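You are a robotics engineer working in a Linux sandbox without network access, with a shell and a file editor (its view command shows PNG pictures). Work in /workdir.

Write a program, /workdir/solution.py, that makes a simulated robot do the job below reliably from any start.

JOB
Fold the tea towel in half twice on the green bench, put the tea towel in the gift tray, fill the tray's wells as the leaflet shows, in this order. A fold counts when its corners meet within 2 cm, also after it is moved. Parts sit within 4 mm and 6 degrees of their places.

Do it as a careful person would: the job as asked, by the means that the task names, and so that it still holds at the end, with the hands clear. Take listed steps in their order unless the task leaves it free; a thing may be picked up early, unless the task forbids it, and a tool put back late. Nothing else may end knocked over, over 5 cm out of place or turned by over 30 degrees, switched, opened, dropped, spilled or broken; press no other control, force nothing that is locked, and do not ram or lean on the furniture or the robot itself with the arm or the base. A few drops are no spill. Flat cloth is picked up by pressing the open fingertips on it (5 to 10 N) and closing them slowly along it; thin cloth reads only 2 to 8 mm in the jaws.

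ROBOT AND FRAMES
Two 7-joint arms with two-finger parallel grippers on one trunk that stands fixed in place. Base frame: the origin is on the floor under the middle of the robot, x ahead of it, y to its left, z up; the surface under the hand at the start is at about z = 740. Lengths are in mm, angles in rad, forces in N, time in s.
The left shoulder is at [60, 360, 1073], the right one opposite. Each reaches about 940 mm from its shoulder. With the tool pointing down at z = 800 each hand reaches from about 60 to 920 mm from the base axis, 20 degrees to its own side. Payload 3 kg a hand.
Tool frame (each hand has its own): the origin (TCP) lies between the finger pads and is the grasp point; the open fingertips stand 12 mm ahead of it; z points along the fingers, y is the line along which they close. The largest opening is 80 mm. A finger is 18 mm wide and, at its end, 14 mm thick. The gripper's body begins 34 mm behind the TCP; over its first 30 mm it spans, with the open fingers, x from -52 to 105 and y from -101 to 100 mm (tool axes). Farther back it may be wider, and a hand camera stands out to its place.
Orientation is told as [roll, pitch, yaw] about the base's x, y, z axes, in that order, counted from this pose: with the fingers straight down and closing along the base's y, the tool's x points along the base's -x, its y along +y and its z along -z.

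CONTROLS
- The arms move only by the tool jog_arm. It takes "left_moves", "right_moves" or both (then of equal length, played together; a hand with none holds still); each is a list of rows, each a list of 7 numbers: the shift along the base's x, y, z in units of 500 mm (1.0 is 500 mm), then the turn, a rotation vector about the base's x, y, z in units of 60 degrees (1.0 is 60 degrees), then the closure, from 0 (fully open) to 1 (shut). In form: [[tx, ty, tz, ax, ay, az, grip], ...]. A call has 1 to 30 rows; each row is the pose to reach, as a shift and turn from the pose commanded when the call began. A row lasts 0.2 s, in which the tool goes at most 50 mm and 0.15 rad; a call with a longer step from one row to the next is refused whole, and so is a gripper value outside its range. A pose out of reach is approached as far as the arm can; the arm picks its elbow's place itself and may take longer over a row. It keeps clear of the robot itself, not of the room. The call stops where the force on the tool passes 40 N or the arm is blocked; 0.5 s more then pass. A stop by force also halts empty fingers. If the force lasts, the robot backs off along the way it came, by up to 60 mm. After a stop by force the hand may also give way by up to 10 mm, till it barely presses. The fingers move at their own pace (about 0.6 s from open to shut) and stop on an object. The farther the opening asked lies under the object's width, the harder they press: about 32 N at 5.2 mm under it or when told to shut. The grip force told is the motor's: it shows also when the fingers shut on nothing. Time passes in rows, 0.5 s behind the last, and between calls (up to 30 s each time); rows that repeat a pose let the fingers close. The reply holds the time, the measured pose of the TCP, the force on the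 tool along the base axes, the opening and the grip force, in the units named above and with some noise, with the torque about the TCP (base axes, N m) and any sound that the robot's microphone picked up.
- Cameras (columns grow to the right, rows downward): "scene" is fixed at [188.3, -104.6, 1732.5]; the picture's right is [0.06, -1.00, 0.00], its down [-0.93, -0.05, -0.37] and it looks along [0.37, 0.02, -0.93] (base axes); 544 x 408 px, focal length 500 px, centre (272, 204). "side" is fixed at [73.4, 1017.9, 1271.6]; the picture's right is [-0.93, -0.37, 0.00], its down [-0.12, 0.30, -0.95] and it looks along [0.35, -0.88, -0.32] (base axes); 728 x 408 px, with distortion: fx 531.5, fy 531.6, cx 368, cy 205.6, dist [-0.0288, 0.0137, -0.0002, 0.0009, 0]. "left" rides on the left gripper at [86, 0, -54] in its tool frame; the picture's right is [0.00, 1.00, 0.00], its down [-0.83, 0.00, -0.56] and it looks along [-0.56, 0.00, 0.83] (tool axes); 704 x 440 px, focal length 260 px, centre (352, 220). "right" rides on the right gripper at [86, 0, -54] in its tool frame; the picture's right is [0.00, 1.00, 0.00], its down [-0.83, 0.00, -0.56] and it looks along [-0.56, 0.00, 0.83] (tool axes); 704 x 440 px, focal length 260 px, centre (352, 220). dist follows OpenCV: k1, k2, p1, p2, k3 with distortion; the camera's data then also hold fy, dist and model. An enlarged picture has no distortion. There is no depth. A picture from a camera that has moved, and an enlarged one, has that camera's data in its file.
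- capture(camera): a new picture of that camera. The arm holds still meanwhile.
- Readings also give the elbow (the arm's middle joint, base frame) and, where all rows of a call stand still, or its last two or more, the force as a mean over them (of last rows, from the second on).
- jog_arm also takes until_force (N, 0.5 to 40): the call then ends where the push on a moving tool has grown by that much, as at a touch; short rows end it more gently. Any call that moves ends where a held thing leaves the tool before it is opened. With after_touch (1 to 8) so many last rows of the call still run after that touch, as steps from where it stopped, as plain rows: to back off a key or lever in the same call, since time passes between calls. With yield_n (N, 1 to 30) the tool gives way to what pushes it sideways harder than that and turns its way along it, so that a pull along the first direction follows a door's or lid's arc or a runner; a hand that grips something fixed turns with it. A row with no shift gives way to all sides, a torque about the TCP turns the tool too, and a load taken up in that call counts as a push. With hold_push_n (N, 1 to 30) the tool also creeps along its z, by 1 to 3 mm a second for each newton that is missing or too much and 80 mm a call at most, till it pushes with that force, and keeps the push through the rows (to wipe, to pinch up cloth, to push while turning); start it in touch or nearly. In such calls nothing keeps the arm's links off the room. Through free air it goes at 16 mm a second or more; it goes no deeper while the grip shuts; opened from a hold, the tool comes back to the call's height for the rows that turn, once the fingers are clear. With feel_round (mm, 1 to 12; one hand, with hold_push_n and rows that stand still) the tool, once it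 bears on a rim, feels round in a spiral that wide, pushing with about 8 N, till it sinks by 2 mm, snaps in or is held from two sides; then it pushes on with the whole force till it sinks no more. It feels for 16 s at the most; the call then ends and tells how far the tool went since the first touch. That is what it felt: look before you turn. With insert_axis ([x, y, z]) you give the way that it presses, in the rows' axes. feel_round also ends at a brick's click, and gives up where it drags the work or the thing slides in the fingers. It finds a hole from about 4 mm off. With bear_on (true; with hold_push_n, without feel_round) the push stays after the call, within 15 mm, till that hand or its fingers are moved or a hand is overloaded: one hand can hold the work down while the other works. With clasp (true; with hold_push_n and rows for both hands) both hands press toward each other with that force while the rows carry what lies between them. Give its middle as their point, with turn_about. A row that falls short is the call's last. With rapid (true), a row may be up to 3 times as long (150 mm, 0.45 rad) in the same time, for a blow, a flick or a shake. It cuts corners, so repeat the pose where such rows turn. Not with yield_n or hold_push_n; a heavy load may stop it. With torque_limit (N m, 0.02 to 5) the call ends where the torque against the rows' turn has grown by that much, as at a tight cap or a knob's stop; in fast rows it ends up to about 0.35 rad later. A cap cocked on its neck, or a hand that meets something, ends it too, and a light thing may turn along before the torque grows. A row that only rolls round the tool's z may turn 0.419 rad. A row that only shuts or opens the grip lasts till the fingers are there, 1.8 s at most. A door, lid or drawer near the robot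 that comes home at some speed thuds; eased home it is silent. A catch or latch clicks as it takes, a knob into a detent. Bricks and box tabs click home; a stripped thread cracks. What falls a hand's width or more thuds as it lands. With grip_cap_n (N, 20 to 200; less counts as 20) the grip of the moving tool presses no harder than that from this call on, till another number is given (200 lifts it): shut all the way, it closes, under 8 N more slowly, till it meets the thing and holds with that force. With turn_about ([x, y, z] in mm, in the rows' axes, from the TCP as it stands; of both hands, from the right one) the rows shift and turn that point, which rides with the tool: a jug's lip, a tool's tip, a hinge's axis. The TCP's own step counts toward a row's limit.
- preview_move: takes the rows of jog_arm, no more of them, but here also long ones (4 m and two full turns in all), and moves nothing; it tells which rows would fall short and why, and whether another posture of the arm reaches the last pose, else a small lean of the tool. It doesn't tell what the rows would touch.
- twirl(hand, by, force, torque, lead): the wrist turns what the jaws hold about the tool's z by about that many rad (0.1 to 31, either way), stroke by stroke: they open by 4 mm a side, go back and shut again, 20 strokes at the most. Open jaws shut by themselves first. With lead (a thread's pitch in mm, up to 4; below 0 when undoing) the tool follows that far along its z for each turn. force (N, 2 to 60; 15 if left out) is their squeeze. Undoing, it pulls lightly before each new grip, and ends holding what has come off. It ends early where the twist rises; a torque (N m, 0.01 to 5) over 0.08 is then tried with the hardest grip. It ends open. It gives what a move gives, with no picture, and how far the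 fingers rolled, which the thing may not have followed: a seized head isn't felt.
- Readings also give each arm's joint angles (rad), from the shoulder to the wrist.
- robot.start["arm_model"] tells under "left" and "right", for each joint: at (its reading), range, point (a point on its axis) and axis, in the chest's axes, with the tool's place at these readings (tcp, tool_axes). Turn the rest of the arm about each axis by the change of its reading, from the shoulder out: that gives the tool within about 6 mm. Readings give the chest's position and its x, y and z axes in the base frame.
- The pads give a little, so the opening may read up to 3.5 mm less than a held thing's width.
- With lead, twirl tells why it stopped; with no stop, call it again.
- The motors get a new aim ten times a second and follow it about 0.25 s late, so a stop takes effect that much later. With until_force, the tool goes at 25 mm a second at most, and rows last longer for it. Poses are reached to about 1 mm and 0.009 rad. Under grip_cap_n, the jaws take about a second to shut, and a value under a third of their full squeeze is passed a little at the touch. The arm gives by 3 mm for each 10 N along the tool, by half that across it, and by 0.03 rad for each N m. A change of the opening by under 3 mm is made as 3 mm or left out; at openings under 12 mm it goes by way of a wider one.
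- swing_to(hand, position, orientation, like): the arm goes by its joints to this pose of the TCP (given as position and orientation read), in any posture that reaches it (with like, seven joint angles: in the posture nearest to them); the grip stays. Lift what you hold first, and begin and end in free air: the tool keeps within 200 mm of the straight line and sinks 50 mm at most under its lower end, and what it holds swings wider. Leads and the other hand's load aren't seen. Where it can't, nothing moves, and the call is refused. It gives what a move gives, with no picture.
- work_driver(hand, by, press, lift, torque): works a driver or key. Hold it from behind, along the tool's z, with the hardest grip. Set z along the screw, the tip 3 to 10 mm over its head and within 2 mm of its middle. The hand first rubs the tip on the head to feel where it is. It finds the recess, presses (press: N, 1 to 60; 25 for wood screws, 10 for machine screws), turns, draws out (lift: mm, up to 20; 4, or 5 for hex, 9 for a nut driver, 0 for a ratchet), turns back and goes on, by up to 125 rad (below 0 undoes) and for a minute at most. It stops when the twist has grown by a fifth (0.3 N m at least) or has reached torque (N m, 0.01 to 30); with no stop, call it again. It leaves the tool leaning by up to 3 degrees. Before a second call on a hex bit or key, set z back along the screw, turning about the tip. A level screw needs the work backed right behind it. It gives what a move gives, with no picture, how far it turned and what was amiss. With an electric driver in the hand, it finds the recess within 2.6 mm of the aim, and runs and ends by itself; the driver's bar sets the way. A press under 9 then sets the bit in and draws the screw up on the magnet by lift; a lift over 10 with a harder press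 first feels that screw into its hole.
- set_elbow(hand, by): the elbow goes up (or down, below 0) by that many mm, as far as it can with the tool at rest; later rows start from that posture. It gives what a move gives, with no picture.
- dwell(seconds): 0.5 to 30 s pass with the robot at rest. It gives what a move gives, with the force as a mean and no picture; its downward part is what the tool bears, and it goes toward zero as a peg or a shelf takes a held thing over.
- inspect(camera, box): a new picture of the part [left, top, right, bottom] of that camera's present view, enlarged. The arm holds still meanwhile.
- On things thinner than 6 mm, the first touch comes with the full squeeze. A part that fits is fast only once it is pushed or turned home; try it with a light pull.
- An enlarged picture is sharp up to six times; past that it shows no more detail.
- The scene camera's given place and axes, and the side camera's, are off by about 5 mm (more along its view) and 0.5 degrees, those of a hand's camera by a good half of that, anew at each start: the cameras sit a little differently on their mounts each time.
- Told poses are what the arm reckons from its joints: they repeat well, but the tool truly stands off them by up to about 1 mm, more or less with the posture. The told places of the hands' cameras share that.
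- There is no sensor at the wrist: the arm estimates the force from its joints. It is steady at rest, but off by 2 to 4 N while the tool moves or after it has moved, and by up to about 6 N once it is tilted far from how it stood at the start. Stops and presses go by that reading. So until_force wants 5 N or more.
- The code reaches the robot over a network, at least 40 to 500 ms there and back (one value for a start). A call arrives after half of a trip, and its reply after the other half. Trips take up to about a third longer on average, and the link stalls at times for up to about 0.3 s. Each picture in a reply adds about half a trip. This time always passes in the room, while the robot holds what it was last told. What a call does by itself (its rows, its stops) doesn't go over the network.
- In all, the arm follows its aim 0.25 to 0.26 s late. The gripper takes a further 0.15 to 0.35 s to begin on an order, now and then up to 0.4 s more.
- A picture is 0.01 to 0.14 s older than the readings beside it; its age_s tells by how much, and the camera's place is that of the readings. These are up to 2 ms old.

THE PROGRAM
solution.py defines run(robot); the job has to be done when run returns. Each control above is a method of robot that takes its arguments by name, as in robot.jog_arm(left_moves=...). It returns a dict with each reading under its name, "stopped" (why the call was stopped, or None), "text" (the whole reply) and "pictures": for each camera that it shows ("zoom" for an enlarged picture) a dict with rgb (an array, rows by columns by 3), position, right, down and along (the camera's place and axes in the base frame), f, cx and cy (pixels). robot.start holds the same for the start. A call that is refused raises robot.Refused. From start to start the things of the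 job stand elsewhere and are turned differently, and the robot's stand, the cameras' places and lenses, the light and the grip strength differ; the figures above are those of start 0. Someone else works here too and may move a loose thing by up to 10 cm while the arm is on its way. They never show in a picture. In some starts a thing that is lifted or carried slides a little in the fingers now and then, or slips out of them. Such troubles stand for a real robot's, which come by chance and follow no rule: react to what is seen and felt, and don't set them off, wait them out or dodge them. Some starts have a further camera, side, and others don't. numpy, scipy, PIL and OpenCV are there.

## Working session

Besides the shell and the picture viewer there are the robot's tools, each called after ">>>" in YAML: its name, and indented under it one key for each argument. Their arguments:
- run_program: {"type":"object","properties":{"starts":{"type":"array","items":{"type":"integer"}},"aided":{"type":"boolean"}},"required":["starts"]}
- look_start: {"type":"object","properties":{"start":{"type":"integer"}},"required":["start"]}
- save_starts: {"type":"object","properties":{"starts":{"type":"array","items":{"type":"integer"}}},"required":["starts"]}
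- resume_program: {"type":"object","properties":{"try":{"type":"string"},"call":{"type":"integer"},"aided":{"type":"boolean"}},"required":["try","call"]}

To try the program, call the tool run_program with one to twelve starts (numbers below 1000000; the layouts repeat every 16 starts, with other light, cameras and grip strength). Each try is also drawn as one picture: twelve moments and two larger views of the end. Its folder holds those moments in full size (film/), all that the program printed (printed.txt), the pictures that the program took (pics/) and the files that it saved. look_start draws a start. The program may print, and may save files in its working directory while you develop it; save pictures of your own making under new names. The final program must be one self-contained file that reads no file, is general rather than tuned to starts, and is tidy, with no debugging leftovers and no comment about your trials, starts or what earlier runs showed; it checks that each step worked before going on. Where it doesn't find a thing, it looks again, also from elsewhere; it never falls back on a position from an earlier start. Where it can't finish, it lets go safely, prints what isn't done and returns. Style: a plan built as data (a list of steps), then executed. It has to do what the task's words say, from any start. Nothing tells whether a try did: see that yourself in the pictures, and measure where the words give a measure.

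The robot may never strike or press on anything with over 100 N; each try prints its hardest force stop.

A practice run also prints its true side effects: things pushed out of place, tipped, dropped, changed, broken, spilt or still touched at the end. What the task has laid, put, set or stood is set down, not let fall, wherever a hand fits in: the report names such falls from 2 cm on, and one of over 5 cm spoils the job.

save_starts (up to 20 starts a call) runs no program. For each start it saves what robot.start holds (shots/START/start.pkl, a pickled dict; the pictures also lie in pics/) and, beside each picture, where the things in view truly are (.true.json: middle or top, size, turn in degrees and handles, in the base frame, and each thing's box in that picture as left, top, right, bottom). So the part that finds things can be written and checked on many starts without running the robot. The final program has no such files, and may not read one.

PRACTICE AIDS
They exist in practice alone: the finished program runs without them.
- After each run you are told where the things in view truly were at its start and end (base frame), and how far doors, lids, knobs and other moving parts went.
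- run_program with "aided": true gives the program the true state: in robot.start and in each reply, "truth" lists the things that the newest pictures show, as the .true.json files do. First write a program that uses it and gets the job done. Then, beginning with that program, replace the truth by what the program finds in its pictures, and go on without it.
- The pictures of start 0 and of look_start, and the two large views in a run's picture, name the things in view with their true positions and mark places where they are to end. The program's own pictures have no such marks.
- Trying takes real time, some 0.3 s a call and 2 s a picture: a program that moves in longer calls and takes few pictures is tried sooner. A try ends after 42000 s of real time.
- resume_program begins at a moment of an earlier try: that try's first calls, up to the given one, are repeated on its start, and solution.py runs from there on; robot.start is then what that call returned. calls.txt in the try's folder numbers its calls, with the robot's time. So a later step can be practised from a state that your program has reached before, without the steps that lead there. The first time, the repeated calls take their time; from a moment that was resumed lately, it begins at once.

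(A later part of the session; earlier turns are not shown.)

View /workdir/v/a.png

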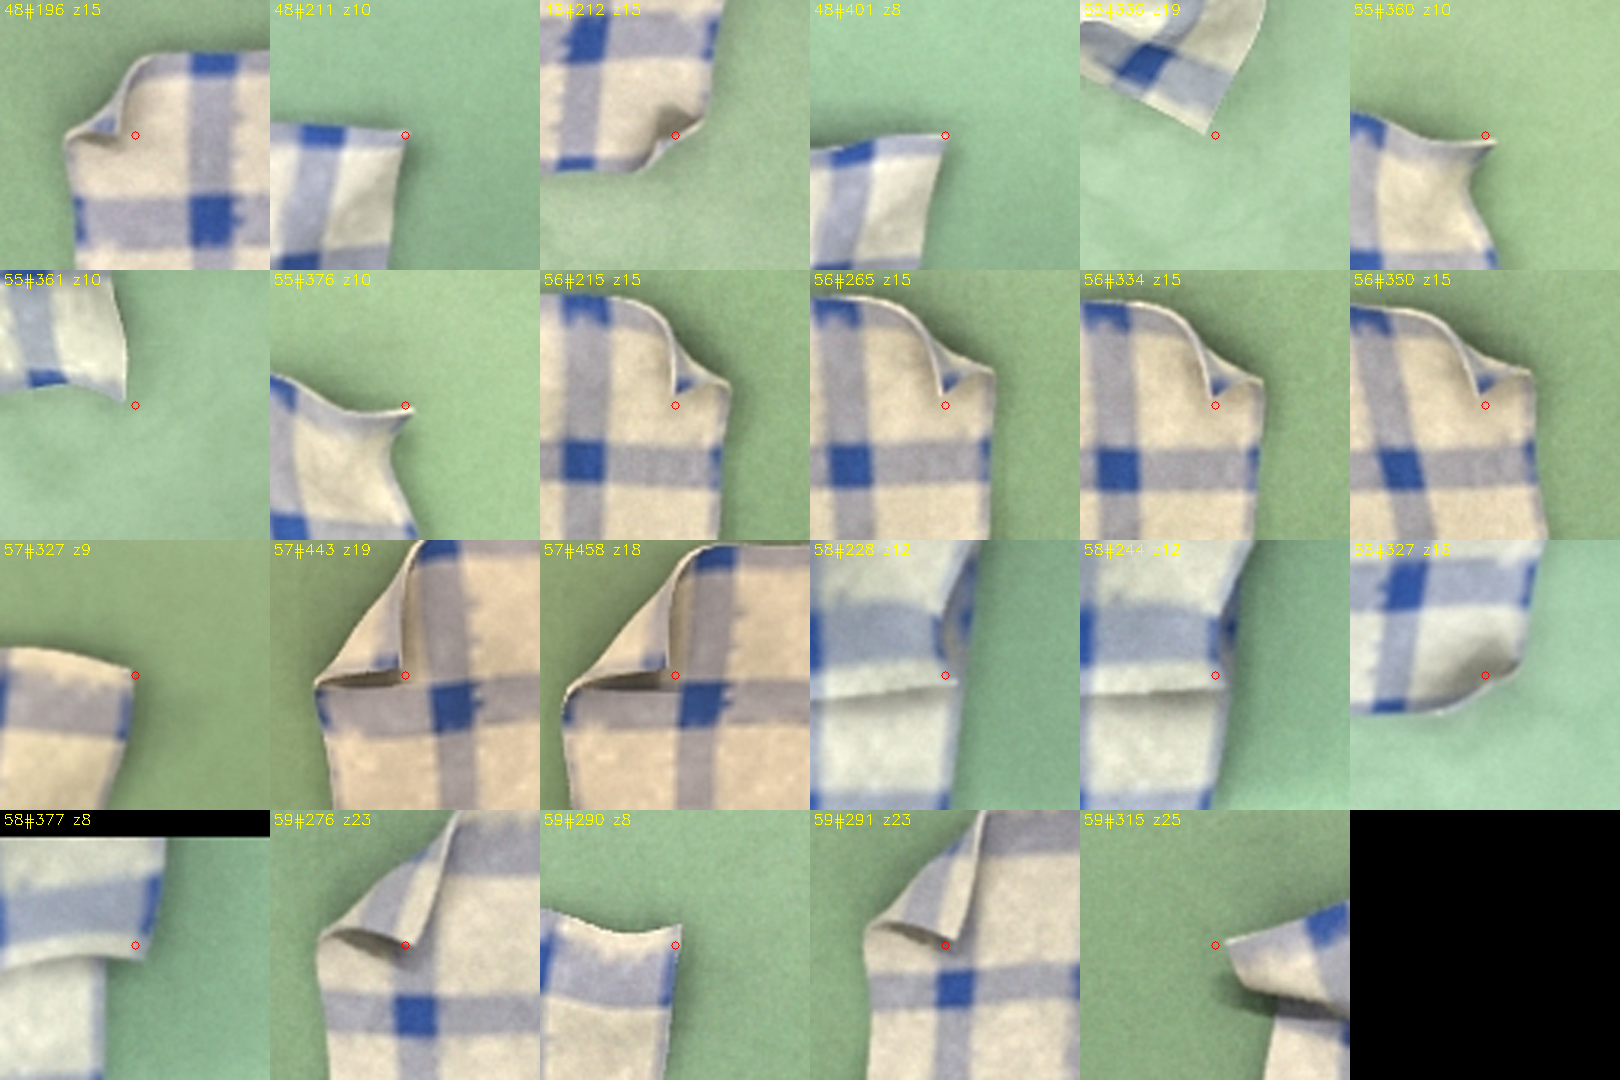

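```bash
cd /workdir && for s in 48 52 55 58; do grep -h -i 'force on\|force passed\|stopped in' runs/067_start$s/log.txt | grep -v 'grown\|left the tool\|until_force\|push' | sed -e 's/J[-0-9.,]*//g' | cut -c1-260 | sed "s/^/$s: /"; done; echo; show(){ grep -E "^($2) " runs/067_start$1/log.txt | cut -c1-330 | sed "s/^/$1: /"; }; show 53 '195|196|197|198|199'; show 55 '139|140'; show 48 '281|282'; show 49 '299|300'; show 51 '62|63|129|130'; show 58 '39|40|41'
```

```text
48: 43 jog_arm clear_bench>set_aside>lower t=90 stopped in row 3 (right hand): the force on the tool changed by as much as was asked; the commanded pose now lies on the row's line, as far along as the tool got | l [380 660 1080] F[1 1 -1] w80.0  | r [392 -623 890]
48: 64 jog_arm clear_bench>set_aside>lower t=134 stopped in row 3 (right hand): the force on the tool changed by as much as was asked; the commanded pose now lies on the row's line, as far along as the tool got | l [380 660 1080] F[0 1 -1] w80.0  | r [512 -624 799
48: 85 jog_arm clear_bench>set_aside>lower t=180 stopped in row 3 (right hand): the force on the tool changed by as much as was asked; the commanded pose now lies on the row's line, as far along as the tool got | l [380 660 1080] F[-0 1 -2] w80.0  | r [602 -623 79
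48: 120 jog_arm open_out>draw_diagonal>stretch_and_lay t=266 stopped in row 12 (left hand): the force on the tool changed by as much as was asked; the commanded pose now lies on the row's line, as far along as the tool got | l [748 476 1068] F[-0 -2 -2] w4.6  | r 
48: 161 jog_arm open_out>turn_open>stretch_and_lay t=390 stopped in row 6 (left hand): the force on the tool changed by as much as was asked; the commanded pose now lies on the row's line, as far along as the tool got | l [346 446 1066] F[1 -0 -0] w3.6  | r [345 7
48: 176 jog_arm spread>lay_afresh>stretch_and_lay t=431 stopped in row 6 (left hand): the force on the tool changed by as much as was asked; the commanded pose now lies on the row's line, as far along as the tool got | l [748 448 1066] F[-1 -2 -2] w2.5  | r [747 8
48: 185 jog_arm turn_over>pleat>press t=455 stopped in row 5 (left hand): the force on the tool passed its limit at 69 N (the readings are from after the stop); the commanded pose is now the measured one | l [426 474 754] F[0 2 1] w36.1  | r [451 67 754] F[0 -1 1]
48: 217 jog_arm spread>lay_afresh>stretch_and_lay t=547 stopped in row 4 (left hand): the force on the tool changed by as much as was asked; the commanded pose now lies on the row's line, as far along as the tool got | l [748 463 1069] F[-1 0 -1] w2.7  | r [746 88
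48: 241 jog_arm spread>lay_afresh>stretch_and_lay t=616 stopped in row 3 (left hand): the force on the tool changed by as much as was asked; the commanded pose now lies on the row's line, as far along as the tool got | l [749 474 1066] F[1 -3 -4] w2.3  | r [747 88
48: 335 jog_arm open_out>draw_diagonal>stretch_and_lay t=906 stopped in row 8 (left hand): the force on the tool changed by as much as was asked; the commanded pose now lies on the row's line, as far along as the tool got | l [749 549 1068] F[-0 -0 -1] w2.3  | r [
48: 349 jog_arm open_out>turn_open>stretch_and_lay t=948 stopped in row 3 (left hand): the force on the tool changed by as much as was asked; the commanded pose now lies on the row's line, as far along as the tool got | l [346 425 1066] F[-1 -2 -2] w3.1  | r [345 
48: 381 jog_arm spread>lay_afresh>stretch_and_lay t=1037 stopped in row 6 (left hand): the force on the tool changed by as much as was asked; the commanded pose now lies on the row's line, as far along as the tool got | l [747 472 1066] F[1 -2 -2] w2.5  | r [746 9
48: 423 jog_arm spread>lay_afresh>stretch_and_lay t=1166 stopped in row 3 (left hand): the force on the tool changed by as much as was asked; the commanded pose now lies on the row's line, as far along as the tool got | l [748 461 1067] F[-0 -1 -1] w2.9  | r [746 
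52: 44 jog_arm clear_bench>set_aside>lower t=88 stopped in row 3 (right hand): the force on the tool changed by as much as was asked; the commanded pose now lies on the row's line, as far along as the tool got | l [380 660 1080] F[-0 0 0] w80.0  | r [360 -507 799]
52: 66 jog_arm clear_bench>set_aside>lower t=135 stopped in row 3 (right hand): the force on the tool changed by as much as was asked; the commanded pose now lies on the row's line, as far along as the tool got | l [380 660 1080] F[-1 -1 1] w80.0  | r [450 -507 79
52: 102 jog_arm open_out>draw_diagonal>stretch_and_lay t=234 stopped in row 9 (left hand): the force on the tool changed by as much as was asked; the commanded pose now lies on the row's line, as far along as the tool got | l [676 608 1068] F[0 -4 2] w3.7  | r [67
52: 143 jog_arm open_out>turn_open>stretch_and_lay t=358 stopped in row 5 (left hand): the force on the tool changed by as much as was asked; the commanded pose now lies on the row's line, as far along as the tool got | l [274 560 1067] F[1 -5 0] w2.9  | r [274 17
52: 174 jog_arm spread>lay_afresh>stretch_and_lay t=440 stopped in row 3 (left hand): the force on the tool changed by as much as was asked; the commanded pose now lies on the row's line, as far along as the tool got | l [678 551 1070] F[-0 -2 -0] w1.9  | r [675 1
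52: 278 jog_arm open_out>draw_diagonal>stretch_and_lay t=720 stopped in row 3 (left hand): the force on the tool changed by as much as was asked; the commanded pose now lies on the row's line, as far along as the tool got | l [677 578 1067] F[-0 -4 0] w3.5  | r [6
52: 323 jog_arm open_out>turn_open>stretch_and_lay t=835 stopped in row 4 (left hand): the force on the tool changed by as much as was asked; the commanded pose now lies on the row's line, as far along as the tool got | l [275 560 1067] F[-1 -4 2] w2.5  | r [274 1
52: 339 jog_arm spread>lay_afresh>stretch_and_lay t=878 stopped in row 4 (left hand): the force on the tool changed by as much as was asked; the commanded pose now lies on the row's line, as far along as the tool got | l [676 545 1066] F[0 -3 0] w2.4  | r [675 189
52: 348 jog_arm turn_over>pleat>press t=901 stopped in row 5 (left hand): the force on the tool passed its limit at 64 N (the readings are from after the stop); the commanded pose is now the measured one | l [384 518 755] F[2 -0 2] w38.1  | r [407 145 754] F[-2 1 
52: 363 jog_arm turn_over>pleat>press t=932 stopped in row 5 (left hand): the force on the tool passed its limit at 66 N (the readings are from after the stop); the commanded pose is now the measured one | l [378 519 754] F[-4 -3 22] w45.7  | r [413 149 754] F[-2 
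52: 396 jog_arm spread>lay_afresh>stretch_and_lay t=1023 stopped in row 3 (left hand): the force on the tool changed by as much as was asked; the commanded pose now lies on the row's line, as far along as the tool got | l [677 558 1073] F[1 -6 0] w1.7  | r [675 18
52: 405 jog_arm turn_over>pleat>press t=1045 stopped in row 5 (left hand): the force on the tool passed its limit at 57 N (the readings are from after the stop); the commanded pose is now the measured one | l [379 563 755] F[-0 -2 2] w36.0  | r [398 173 755] F[-1 
52: 438 jog_arm spread>lay_afresh>stretch_and_lay t=1139 stopped in row 3 (left hand): the force on the tool changed by as much as was asked; the commanded pose now lies on the row's line, as far along as the tool got | l [677 548 1068] F[1 -4 1] w3.4  | r [675 18
55: 43 jog_arm clear_bench>set_aside>lower t=81 stopped in row 3 (right hand): the force on the tool changed by as much as was asked; the commanded pose now lies on the row's line, as far along as the tool got | l [380 660 1080] F[-0 2 0] w80.0  | r [374 -472 889]
55: 65 jog_arm clear_bench>set_aside>lower t=125 stopped in row 3 (right hand): the force on the tool changed by as much as was asked; the commanded pose now lies on the row's line, as far along as the tool got | l [380 660 1080] F[-1 1 -0] w80.0  | r [494 -471 79
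55: 87 jog_arm clear_bench>set_aside>lower t=170 stopped in row 3 (right hand): the force on the tool changed by as much as was asked; the commanded pose now lies on the row's line, as far along as the tool got | l [380 660 1080] F[1 1 -0] w80.0  | r [584 -470 791
55: 110 jog_arm clear_bench>set_aside>lower t=216 stopped in row 3 (right hand): the force on the tool changed by as much as was asked; the commanded pose now lies on the row's line, as far along as the tool got | l [380 660 1080] F[-0 1 -0] w80.0  | r [674 -471 7
55: 167 jog_arm open_out>draw_diagonal>stretch_and_lay t=374 stopped in row 10 (left hand): the force on the tool changed by as much as was asked; the commanded pose now lies on the row's line, as far along as the tool got | l [701 614 1069] F[1 -2 -0] w3.6  | r [
55: 193 jog_arm open_out>draw_diagonal>stretch_and_lay t=446 stopped in row 10 (left hand): the force on the tool changed by as much as was asked; the commanded pose now lies on the row's line, as far along as the tool got | l [699 640 1067] F[-0 -3 -1] w2.8  | r 
55: 212 jog_arm open_out>turn_open>stretch_and_lay t=488 stopped in row 7 (left hand): the force on the tool changed by as much as was asked; the commanded pose now lies on the row's line, as far along as the tool got | l [299 584 1068] F[-1 -2 -1] w2.4  | r [298 
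55: 277 jog_arm open_out>draw_diagonal>stretch_and_lay t=665 stopped in row 5 (left hand): the force on the tool changed by as much as was asked; the commanded pose now lies on the row's line, as far along as the tool got | l [699 565 1066] F[-1 -2 -1] w3.0  | r [
55: 324 jog_arm open_out>turn_open>stretch_and_lay t=796 stopped in row 6 (left hand): the force on the tool changed by as much as was asked; the commanded pose now lies on the row's line, as far along as the tool got | l [298 558 1067] F[0 -3 -0] w3.6  | r [298 1
55: 341 jog_arm spread>lay_afresh>stretch_and_lay t=843 stopped in row 4 (left hand): the force on the tool changed by as much as was asked; the commanded pose now lies on the row's line, as far along as the tool got | l [700 569 1064] F[0 -2 -2] w2.8  | r [699 18
55: 380 jog_arm pinch>pleat>press t=934 stopped in row 5 (left hand): the force on the tool passed its limit at 58 N (the readings are from after the stop); the commanded pose is now the measured one | l [404 557 754] F[-2 0 5] w43.4  | r [395 185 754] F[-1 -0 0] 
55: 399 jog_arm spread>lay_afresh>stretch_and_lay t=988 stopped in row 4 (left hand): the force on the tool changed by as much as was asked; the commanded pose now lies on the row's line, as far along as the tool got | l [701 550 1066] F[2 -2 -1] w2.4  | r [699 18
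55: 443 jog_arm spread>lay_afresh>stretch_and_lay t=1101 stopped in row 3 (left hand): the force on the tool changed by as much as was asked; the commanded pose now lies on the row's line, as far along as the tool got | l [702 532 1064] F[0 -2 -2] w2.2  | r [699 1
55: 468 jog_arm spread>lay_afresh>stretch_and_lay t=1172 stopped in row 3 (left hand): the force on the tool changed by as much as was asked; the commanded pose now lies on the row's line, as far along as the tool got | l [701 562 1070] F[-1 -2 -2] w2.2  | r [699 
58: 70 jog_arm clear_bench>set_aside>lower t=154 stopped in row 3 (right hand): the force on the tool changed by as much as was asked; the commanded pose now lies on the row's line, as far along as the tool got | l [380 660 1080] F[0 0 1] w80.0  | r [379 -466 798]
58: 93 jog_arm clear_bench>set_aside>lower t=208 stopped in row 3 (right hand): the force on the tool changed by as much as was asked; the commanded pose now lies on the row's line, as far along as the tool got | l [380 660 1080] F[0 0 0] w80.0  | r [468 -467 791]
58: 116 jog_arm clear_bench>set_aside>lower t=260 stopped in row 2 (right hand): the force on the tool changed by as much as was asked; the commanded pose now lies on the row's line, as far along as the tool got | l [380 660 1080] F[-0 1 0] w80.0  | r [558 -467 89
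58: 117 jog_arm clear_bench>set_aside>lower t=261 stopped in row 3 (right hand): the force on the tool changed by as much as was asked; the commanded pose now lies on the row's line, as far along as the tool got | l [380 660 1080] F[-0 1 -0] w80.0  | r [558 -467 8
58: 152 jog_arm open_out>draw_diagonal>stretch_and_lay t=356 stopped in row 9 (left hand): the force on the tool changed by as much as was asked; the commanded pose now lies on the row's line, as far along as the tool got | l [705 529 1067] F[0 -1 -1] w7.0  | r [7
58: 192 jog_arm open_out>turn_open>stretch_and_lay t=478 stopped in row 6 (left hand): the force on the tool changed by as much as was asked; the commanded pose now lies on the row's line, as far along as the tool got | l [302 566 1066] F[-1 -2 -0] w2.9  | r [301 
58: 208 jog_arm spread>lay_afresh>stretch_and_lay t=526 stopped in row 4 (left hand): the force on the tool changed by as much as was asked; the commanded pose now lies on the row's line, as far along as the tool got | l [705 548 1066] F[-0 -2 0] w2.9  | r [703 18
58: 247 jog_arm pinch>pleat>press t=639 stopped in row 5 (left hand): the force on the tool passed its limit at 63 N (the readings are from after the stop); the commanded pose is now the measured one | l [434 558 754] F[-2 0 2] w43.2  | r [433 192 754] F[1 1 0] w4
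58: 250 jog_arm spread>lay_afresh>stretch_and_lay t=648 stopped in row 4 (left hand): the force on the tool changed by as much as was asked; the commanded pose now lies on the row's line, as far along as the tool got | l [706 558 1067] F[-1 -2 -1] w2.9  | r [704 1
58: 291 jog_arm spread>lay_afresh>stretch_and_lay t=773 stopped in row 4 (left hand): the force on the tool changed by as much as was asked; the commanded pose now lies on the row's line, as far along as the tool got | l [705 546 1066] F[0 -4 -0] w2.9  | r [703 17
58: 332 jog_arm spread>lay_afresh>stretch_and_lay t=895 stopped in row 4 (left hand): the force on the tool changed by as much as was asked; the commanded pose now lies on the row's line, as far along as the tool got | l [704 558 1067] F[-0 -2 -1] w3.5  | r [704 1
58: 357 jog_arm spread>lay_afresh>stretch_and_lay t=970 stopped in row 4 (left hand): the force on the tool changed by as much as was asked; the commanded pose now lies on the row's line, as far along as the tool got | l [705 575 1068] F[0 -2 -0] w2.6  | r [704 18
58: 400 jog_arm spread>lay_afresh>stretch_and_lay t=1103 stopped in row 4 (left hand): the force on the tool changed by as much as was asked; the commanded pose now lies on the row's line, as far along as the tool got | l [705 534 1067] F[-1 -2 -1] w2.6  | r [704 
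58: 412 jog_arm pinch>pleat>press t=1135 stopped in row 6 (left hand): the force on the tool passed its limit at 64 N (the readings are from after the stop); the commanded pose is now the measured one | l [373 530 756] F[-0 2 0] w48.6  | r [420 -332 1079] F[-2 1 -
58: 424 jog_arm open_out>draw_diagonal>stretch_and_lay t=1184 stopped in row 13 (left hand): the force on the tool changed by as much as was asked; the commanded pose now lies on the row's line, as far along as the tool got | l [706 644 1065] F[-0 -2 0] w2.6  | r 
58: 437 jog_arm open_out>turn_open>stretch_and_lay t=1222 stopped in row 4 (left hand): the force on the tool changed by as much as was asked; the commanded pose now lies on the row's line, as far along as the tool got | l [302 541 1067] F[-0 -3 -0] w3.5  | r [302

53: 195 jog_arm fold_lengthwise>drape>follow t=468  | l [605 401 931] F[-2 0 1] w2.6 J-0.1,0.2,0.0,-0.0,-1.5 | r [679 -8 930] F[0 0 -1] w2.6 J0.4,0.7,0.1,-0.1,-1.2
53: 196 jog_arm fold_lengthwise>drape>follow t=473  | l [398 364 769] F[-0 -1 0] w2.6 J-1.4,0.7,1.0,-2.3,0.3 | r [473 -45 767] F[0 -0 0] w2.6 J1.2,0.6,-0.5,-0.4,-0.6
53: 197 jog_arm fold_lengthwise>drape>set_jaws t=475  | l [399 364 769] F[-1 0 -0] w39.7 J-1.4,0.7,1.0,-2.3,0.3 | r [472 -45 768] F[-0 0 0] w40.3 J1.2,0.6,-0.5,-0.4,-0.6
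53: 198 jog_arm fold_lengthwise>drape>follow t=479  | l [358 357 841] F[-1 0 -0] w39.7 J0.4,0.3,-0.5,-2.8,1.4 | r [432 -52 840] F[1 -1 -0] w40.3 J0.6,0.2,0.1,-0.1,-1.0
53: 199 jog_arm drape>part>follow t=480  | l [358 357 840] F[-2 -0 1] w79.7 J0.4,0.3,-0.5,-2.8,1.4 | r [443 -50 880] F[-0 -2 -1] w80.0 J0.6,0.2,0.1,-0.0,-1.0 REACH left hand out of reach, approached as far as the arm can: row 1 (row 1: joint 5, 6 at its end (1 is at the shoulder); short by 43.0 mm and 0.017 rad)
55: 139 capture open_out>draw_diagonal>outline
55: 140 jog_arm take_tips>close_look>travel t=291  | l [487 643 762] F[0 1 1] w5.0 J0.1,0.6,-0.6,0.9,-2.8 | r [427 288 986] F[-1 1 -2] w80.0 J0.6,0.8,0.7,-0.5,0.4 REACH right hand out of reach, approached as far as the arm can: row 4 (row 4: the arm would meet the other arm; short by 30.0 mm and 0.017 rad)
48: 281 jog_arm take_tips>pinch>travel t=737  | l [536 548 762] F[-0 -0 -0] w3.8 J-2.6,-0.8,2.3,1.1,-2.7 | r [642 243 886] F[0 -1 -0] w42.0 J0.8,1.0,-0.1,0.8,0.7
48: 282 jog_arm take_tips>pinch>travel t=739  | l [536 548 762] F[-0 -1 -0] w3.8 J-2.6,-0.8,2.3,1.1,-2.7 | r [642 242 834] F[1 1 -1] w42.0 J0.7,1.4,-0.1,0.7,1.3 REACH right hand out of reach, approached as far as the arm can: row 6 (row 6: the arm is stretched; short by 23.0 mm and 0.07 rad)
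49: 299 capture open_out>draw_diagonal>outline
49: 300 jog_arm take_tips>close_look>travel t=739  | l [532 594 763] F[0 -0 2] w3.5 J-2.5,-1.0,2.1,1.3,0.3 | r [516 193 981] F[1 0 -0] w79.9 J0.1,1.2,1.5,-1.2,0.4 REACH right hand out of reach, approached as far as the arm can: row 4 (row 4: the arm would meet the other arm; short by 12.0 mm and 0.122 rad)
51: 62 jog_arm set_aside>bring>set_jaws t=118  | l [380 660 1080] F[-1 0 -0] w80.0 J-0.2,-0.4,-0.5,-0.2,-0.6 | r [926 -313 791] F[-1 0 -2] w48.8 J0.4,1.4,-0.6,-0.1,-2.2
51: 63 jog_arm clear_bench>set_aside>bring t=124  | l [381 660 1080] F[-2 -0 0] w80.0 J-0.2,-0.4,-0.5,-0.2,-0.6 | r [826 -442 798] F[0 -0 -1] w48.8 J0.3,1.6,-0.8,0.2,-1.3 REACH right hand out of reach, approached as far as the arm can: row 23 (row 23: the arm is stretched; short by 5.0 mm and 0.087 rad)
51: 129 jog_arm bring>pinpoint>travel t=262  | l [380 660 1080] F[-2 -1 1] w80.0 J-0.2,-0.4,-0.5,-0.2,-0.6 | r [708 -77 1016] F[1 -1 1] w70.8 J2.8,-0.8,-2.1,-0.8,0.3
51: 130 jog_arm bring>pinpoint>travel t=263  | l [381 660 1080] F[-1 -0 1] w80.0 J-0.2,-0.4,-0.5,-0.2,-0.6 | r [698 -16 1003] F[-1 -0 0] w70.8 J2.9,-1.3,-1.6,-1.3,0.9 REACH right hand out of reach, approached as far as the arm can: row 4 (row 4: joint 1 at its end (1 is at the shoulder); short by 14.0 mm and 0.087 rad)
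58: 39 jog_arm clear_bench>set_aside>bring t=84  | l [379 660 1080] F[-1 0 1] w80.0 J-0.2,-0.4,-0.5,-0.2,-0.6 | r [709 -25 824] F[-1 2 -1] w71.0 J0.9,1.0,-0.5,0.5,0.3
58: 40 jog_arm clear_bench>set_aside>bring t=86  | l [380 660 1080] F[-1 0 1] w80.0 J-0.2,-0.4,-0.5,-0.2,-0.6 | r [710 -25 791] F[0 0 1] w71.0 J0.8,1.0,-0.5,0.5,0.3
58: 41 jog_arm set_aside>bring>set_jaws t=88  | l [380 660 1080] F[-0 0 1] w80.0 J-0.2,-0.4,-0.5,-0.2,-0.6 | r [710 -25 791] F[0 1 1] w0.0 J0.8,1.0,-0.5,0.5,0.3
```

```bash
cd /workdir && ls runs/067_start52/film | head -20; python - <<'E'
import cv2,glob,numpy as np
f=sorted(glob.glob('/workdir/runs/067_start52/film/*'))
ims=[cv2.resize(cv2.imread(x),(640,420)) for x in (f[2],f[-2],f[-1])]
cv2.imwrite('/workdir/v/a.png',np.hstack(ims))
E
```

```text
00_0s.png
01_40s.png
02_84s.png
03_118s.png
04_176s.png
05_257s.png
06_371s.png
07_521s.png
08_718s.png
09_840s.png
10_985s.png
11_1151s.png
```

View /workdir/v/a.png

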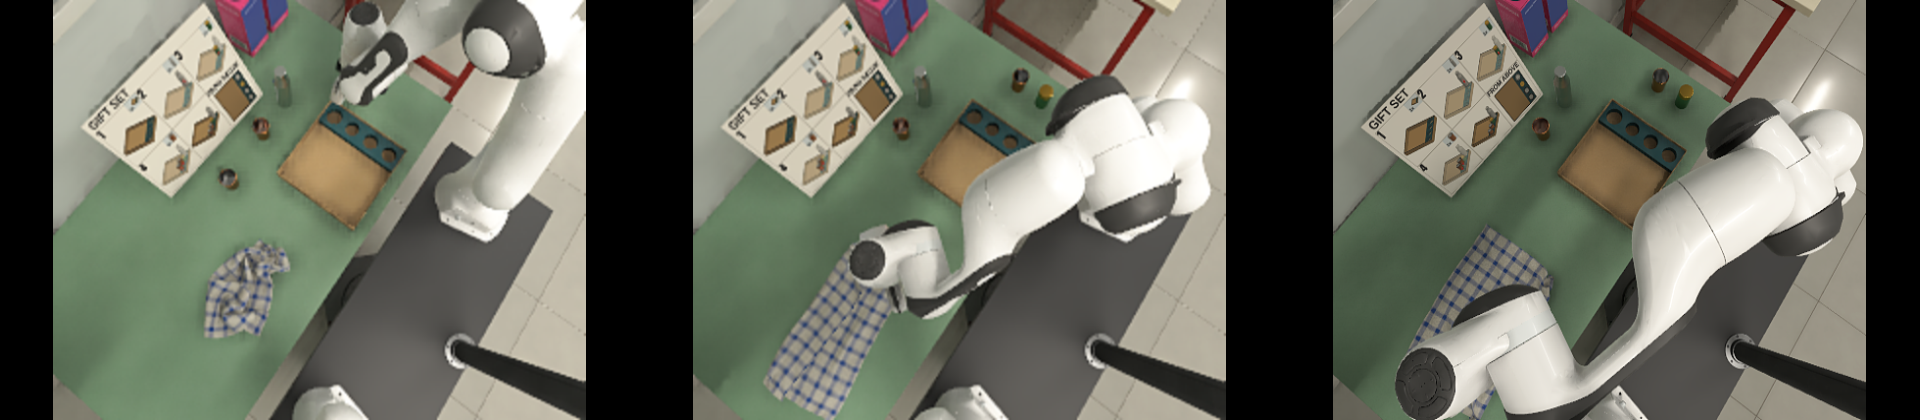

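```bash
cd /workdir && python - <<'E'
import pickle,numpy as np,glob
from scipy.optimize import least_squares
from scipy.spatial.transform import Rotation as R
s=pickle.load(open(sorted(glob.glob('shots/*/start.pkl'))[0],'rb')); m=s['arm_model']['left']
J=m['joints'] if isinstance(m,dict) and 'joints' in m else m
print([np.round(j['range'],2).tolist() for j in J])
def fk(q):
    p=np.array(m['tcp'],float); A=np.array(m['tool_axes'],float)
    for j,v in list(zip(J,q))[::-1]:
        r=R.from_rotvec(np.array(j['axis'])*(v-j['at'])); p=r.apply(p-j['point'])+j['point']; A=r.apply(A)
    return p+(0,0,1073),A
for z in 770,850,950:
  for r in 260,290,340,410,480,560:
    out=[]
    for l in -0.2,0,0.1,0.2,0.3,0.4:
        f=lambda x:(lambda p,A:[p[0]-60-r,p[2]-z,300*(A[2][0]-np.sin(l))])(*fk([0,x[0],0,x[1],0,x[2],0]))
        x=least_squares(f,[0,2.4,0.7]).x; out.append(f'{x[1]:.2f}/{x[2]:+.2f}')
    print(z,r,*out)
E
```

```text
Traceback (most recent call last):
  File "<stdin>", line 6, in <module>
TypeError: string indices must be integers, not 'str'
```

```bash
cd /workdir && python - <<'E'
import pickle,numpy as np,glob
from scipy.optimize import least_squares
from scipy.spatial.transform import Rotation as R
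s=pickle.load(open(sorted(glob.glob('shots/*/start.pkl'))[0],'rb')); m=s['arm_model']['left']
print(list(m), np.round(m['range'],2).tolist())
def fk(q):
    p=np.array(m['tcp'],float); A=np.array(m['tool_axes'],float)
    for i in range(6,-1,-1):
        r=R.from_rotvec(np.array(m['axis'][i])*(q[i]-m['at'][i])); p=r.apply(p-m['point'][i])+m['point'][i]; A=r.apply(A)
    return p+(0,0,1073),A
for z in 770,850,950:
  for r in 260,290,340,410,480,560:
    out=[]
    for l in -0.2,0,0.1,0.2,0.3,0.4:
        f=lambda x:(lambda p,A:[p[0]-60-r,p[2]-z,300*(A[2][0]-np.sin(l))])(*fk([0,x[0],0,x[1],0,x[2],0]))
        x=least_squares(f,[0,2.4,0.7]).x; out.append(f'{x[1]:.2f}/{x[2]:+.2f}')
    print(z,r,*out)
E
```

```text
['at', 'range', 'point', 'axis', 'slides', 'tcp', 'tool_axes'] [[-2.86, 2.86], [-1.73, 1.73], [-2.86, 2.86], [0.1, 3.04], [-2.86, 2.86], [-0.58, 3.12], [-3.65, 2.08]]
770 260 2.98/+0.21 3.08/-0.13 3.12/-0.32 3.15/-0.53 3.15/-0.76 3.15/-0.99
770 290 2.90/+0.26 3.00/-0.07 3.04/-0.25 3.07/-0.45 3.09/-0.66 3.09/-0.87
770 340 2.75/+0.34 2.86/+0.03 2.91/-0.14 2.94/-0.32 2.97/-0.51 2.98/-0.71
770 410 2.53/+0.46 2.65/+0.15 2.70/-0.01 2.75/-0.18 2.78/-0.35 2.80/-0.53
770 480 2.29/+0.58 2.43/+0.27 2.49/+0.12 2.54/-0.04 2.58/-0.21 2.61/-0.38
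770 560 1.99/+0.72 2.15/+0.42 2.22/+0.26 2.27/+0.11 2.32/-0.05 2.36/-0.21
850 260 3.03/+0.56 3.16/+0.30 3.22/+0.15 3.27/-0.03 3.31/-0.23 3.33/-0.48
850 290 2.94/+0.57 3.07/+0.30 3.13/+0.15 3.18/-0.03 3.22/-0.22 3.25/-0.44
850 340 2.78/+0.60 2.91/+0.32 2.97/+0.17 3.03/+0.00 3.07/-0.18 3.10/-0.37
850 410 2.56/+0.66 2.70/+0.38 2.76/+0.23 2.81/+0.07 2.86/-0.10 2.90/-0.28
850 480 2.32/+0.75 2.47/+0.46 2.53/+0.31 2.59/+0.15 2.64/-0.01 2.69/-0.17
850 560 2.02/+0.87 2.19/+0.57 2.26/+0.42 2.32/+0.27 2.38/+0.11 2.43/-0.05
950 260 2.97/+1.00 3.10/+0.84 3.17/+0.75 3.24/+0.67 3.31/+0.59 3.38/+0.51
950 290 2.88/+0.97 3.02/+0.77 3.09/+0.67 3.15/+0.56 3.22/+0.45 3.29/+0.32
950 340 2.73/+0.94 2.87/+0.71 2.94/+0.59 3.01/+0.46 3.07/+0.32 3.13/+0.17
950 410 2.52/+0.95 2.66/+0.69 2.73/+0.56 2.80/+0.42 2.86/+0.27 2.92/+0.12
950 480 2.28/+0.99 2.44/+0.72 2.51/+0.58 2.58/+0.44 2.65/+0.29 2.70/+0.13
950 560 1.98/+1.07 2.16/+0.79 2.24/+0.65 2.31/+0.50 2.38/+0.35 2.44/+0.19
```

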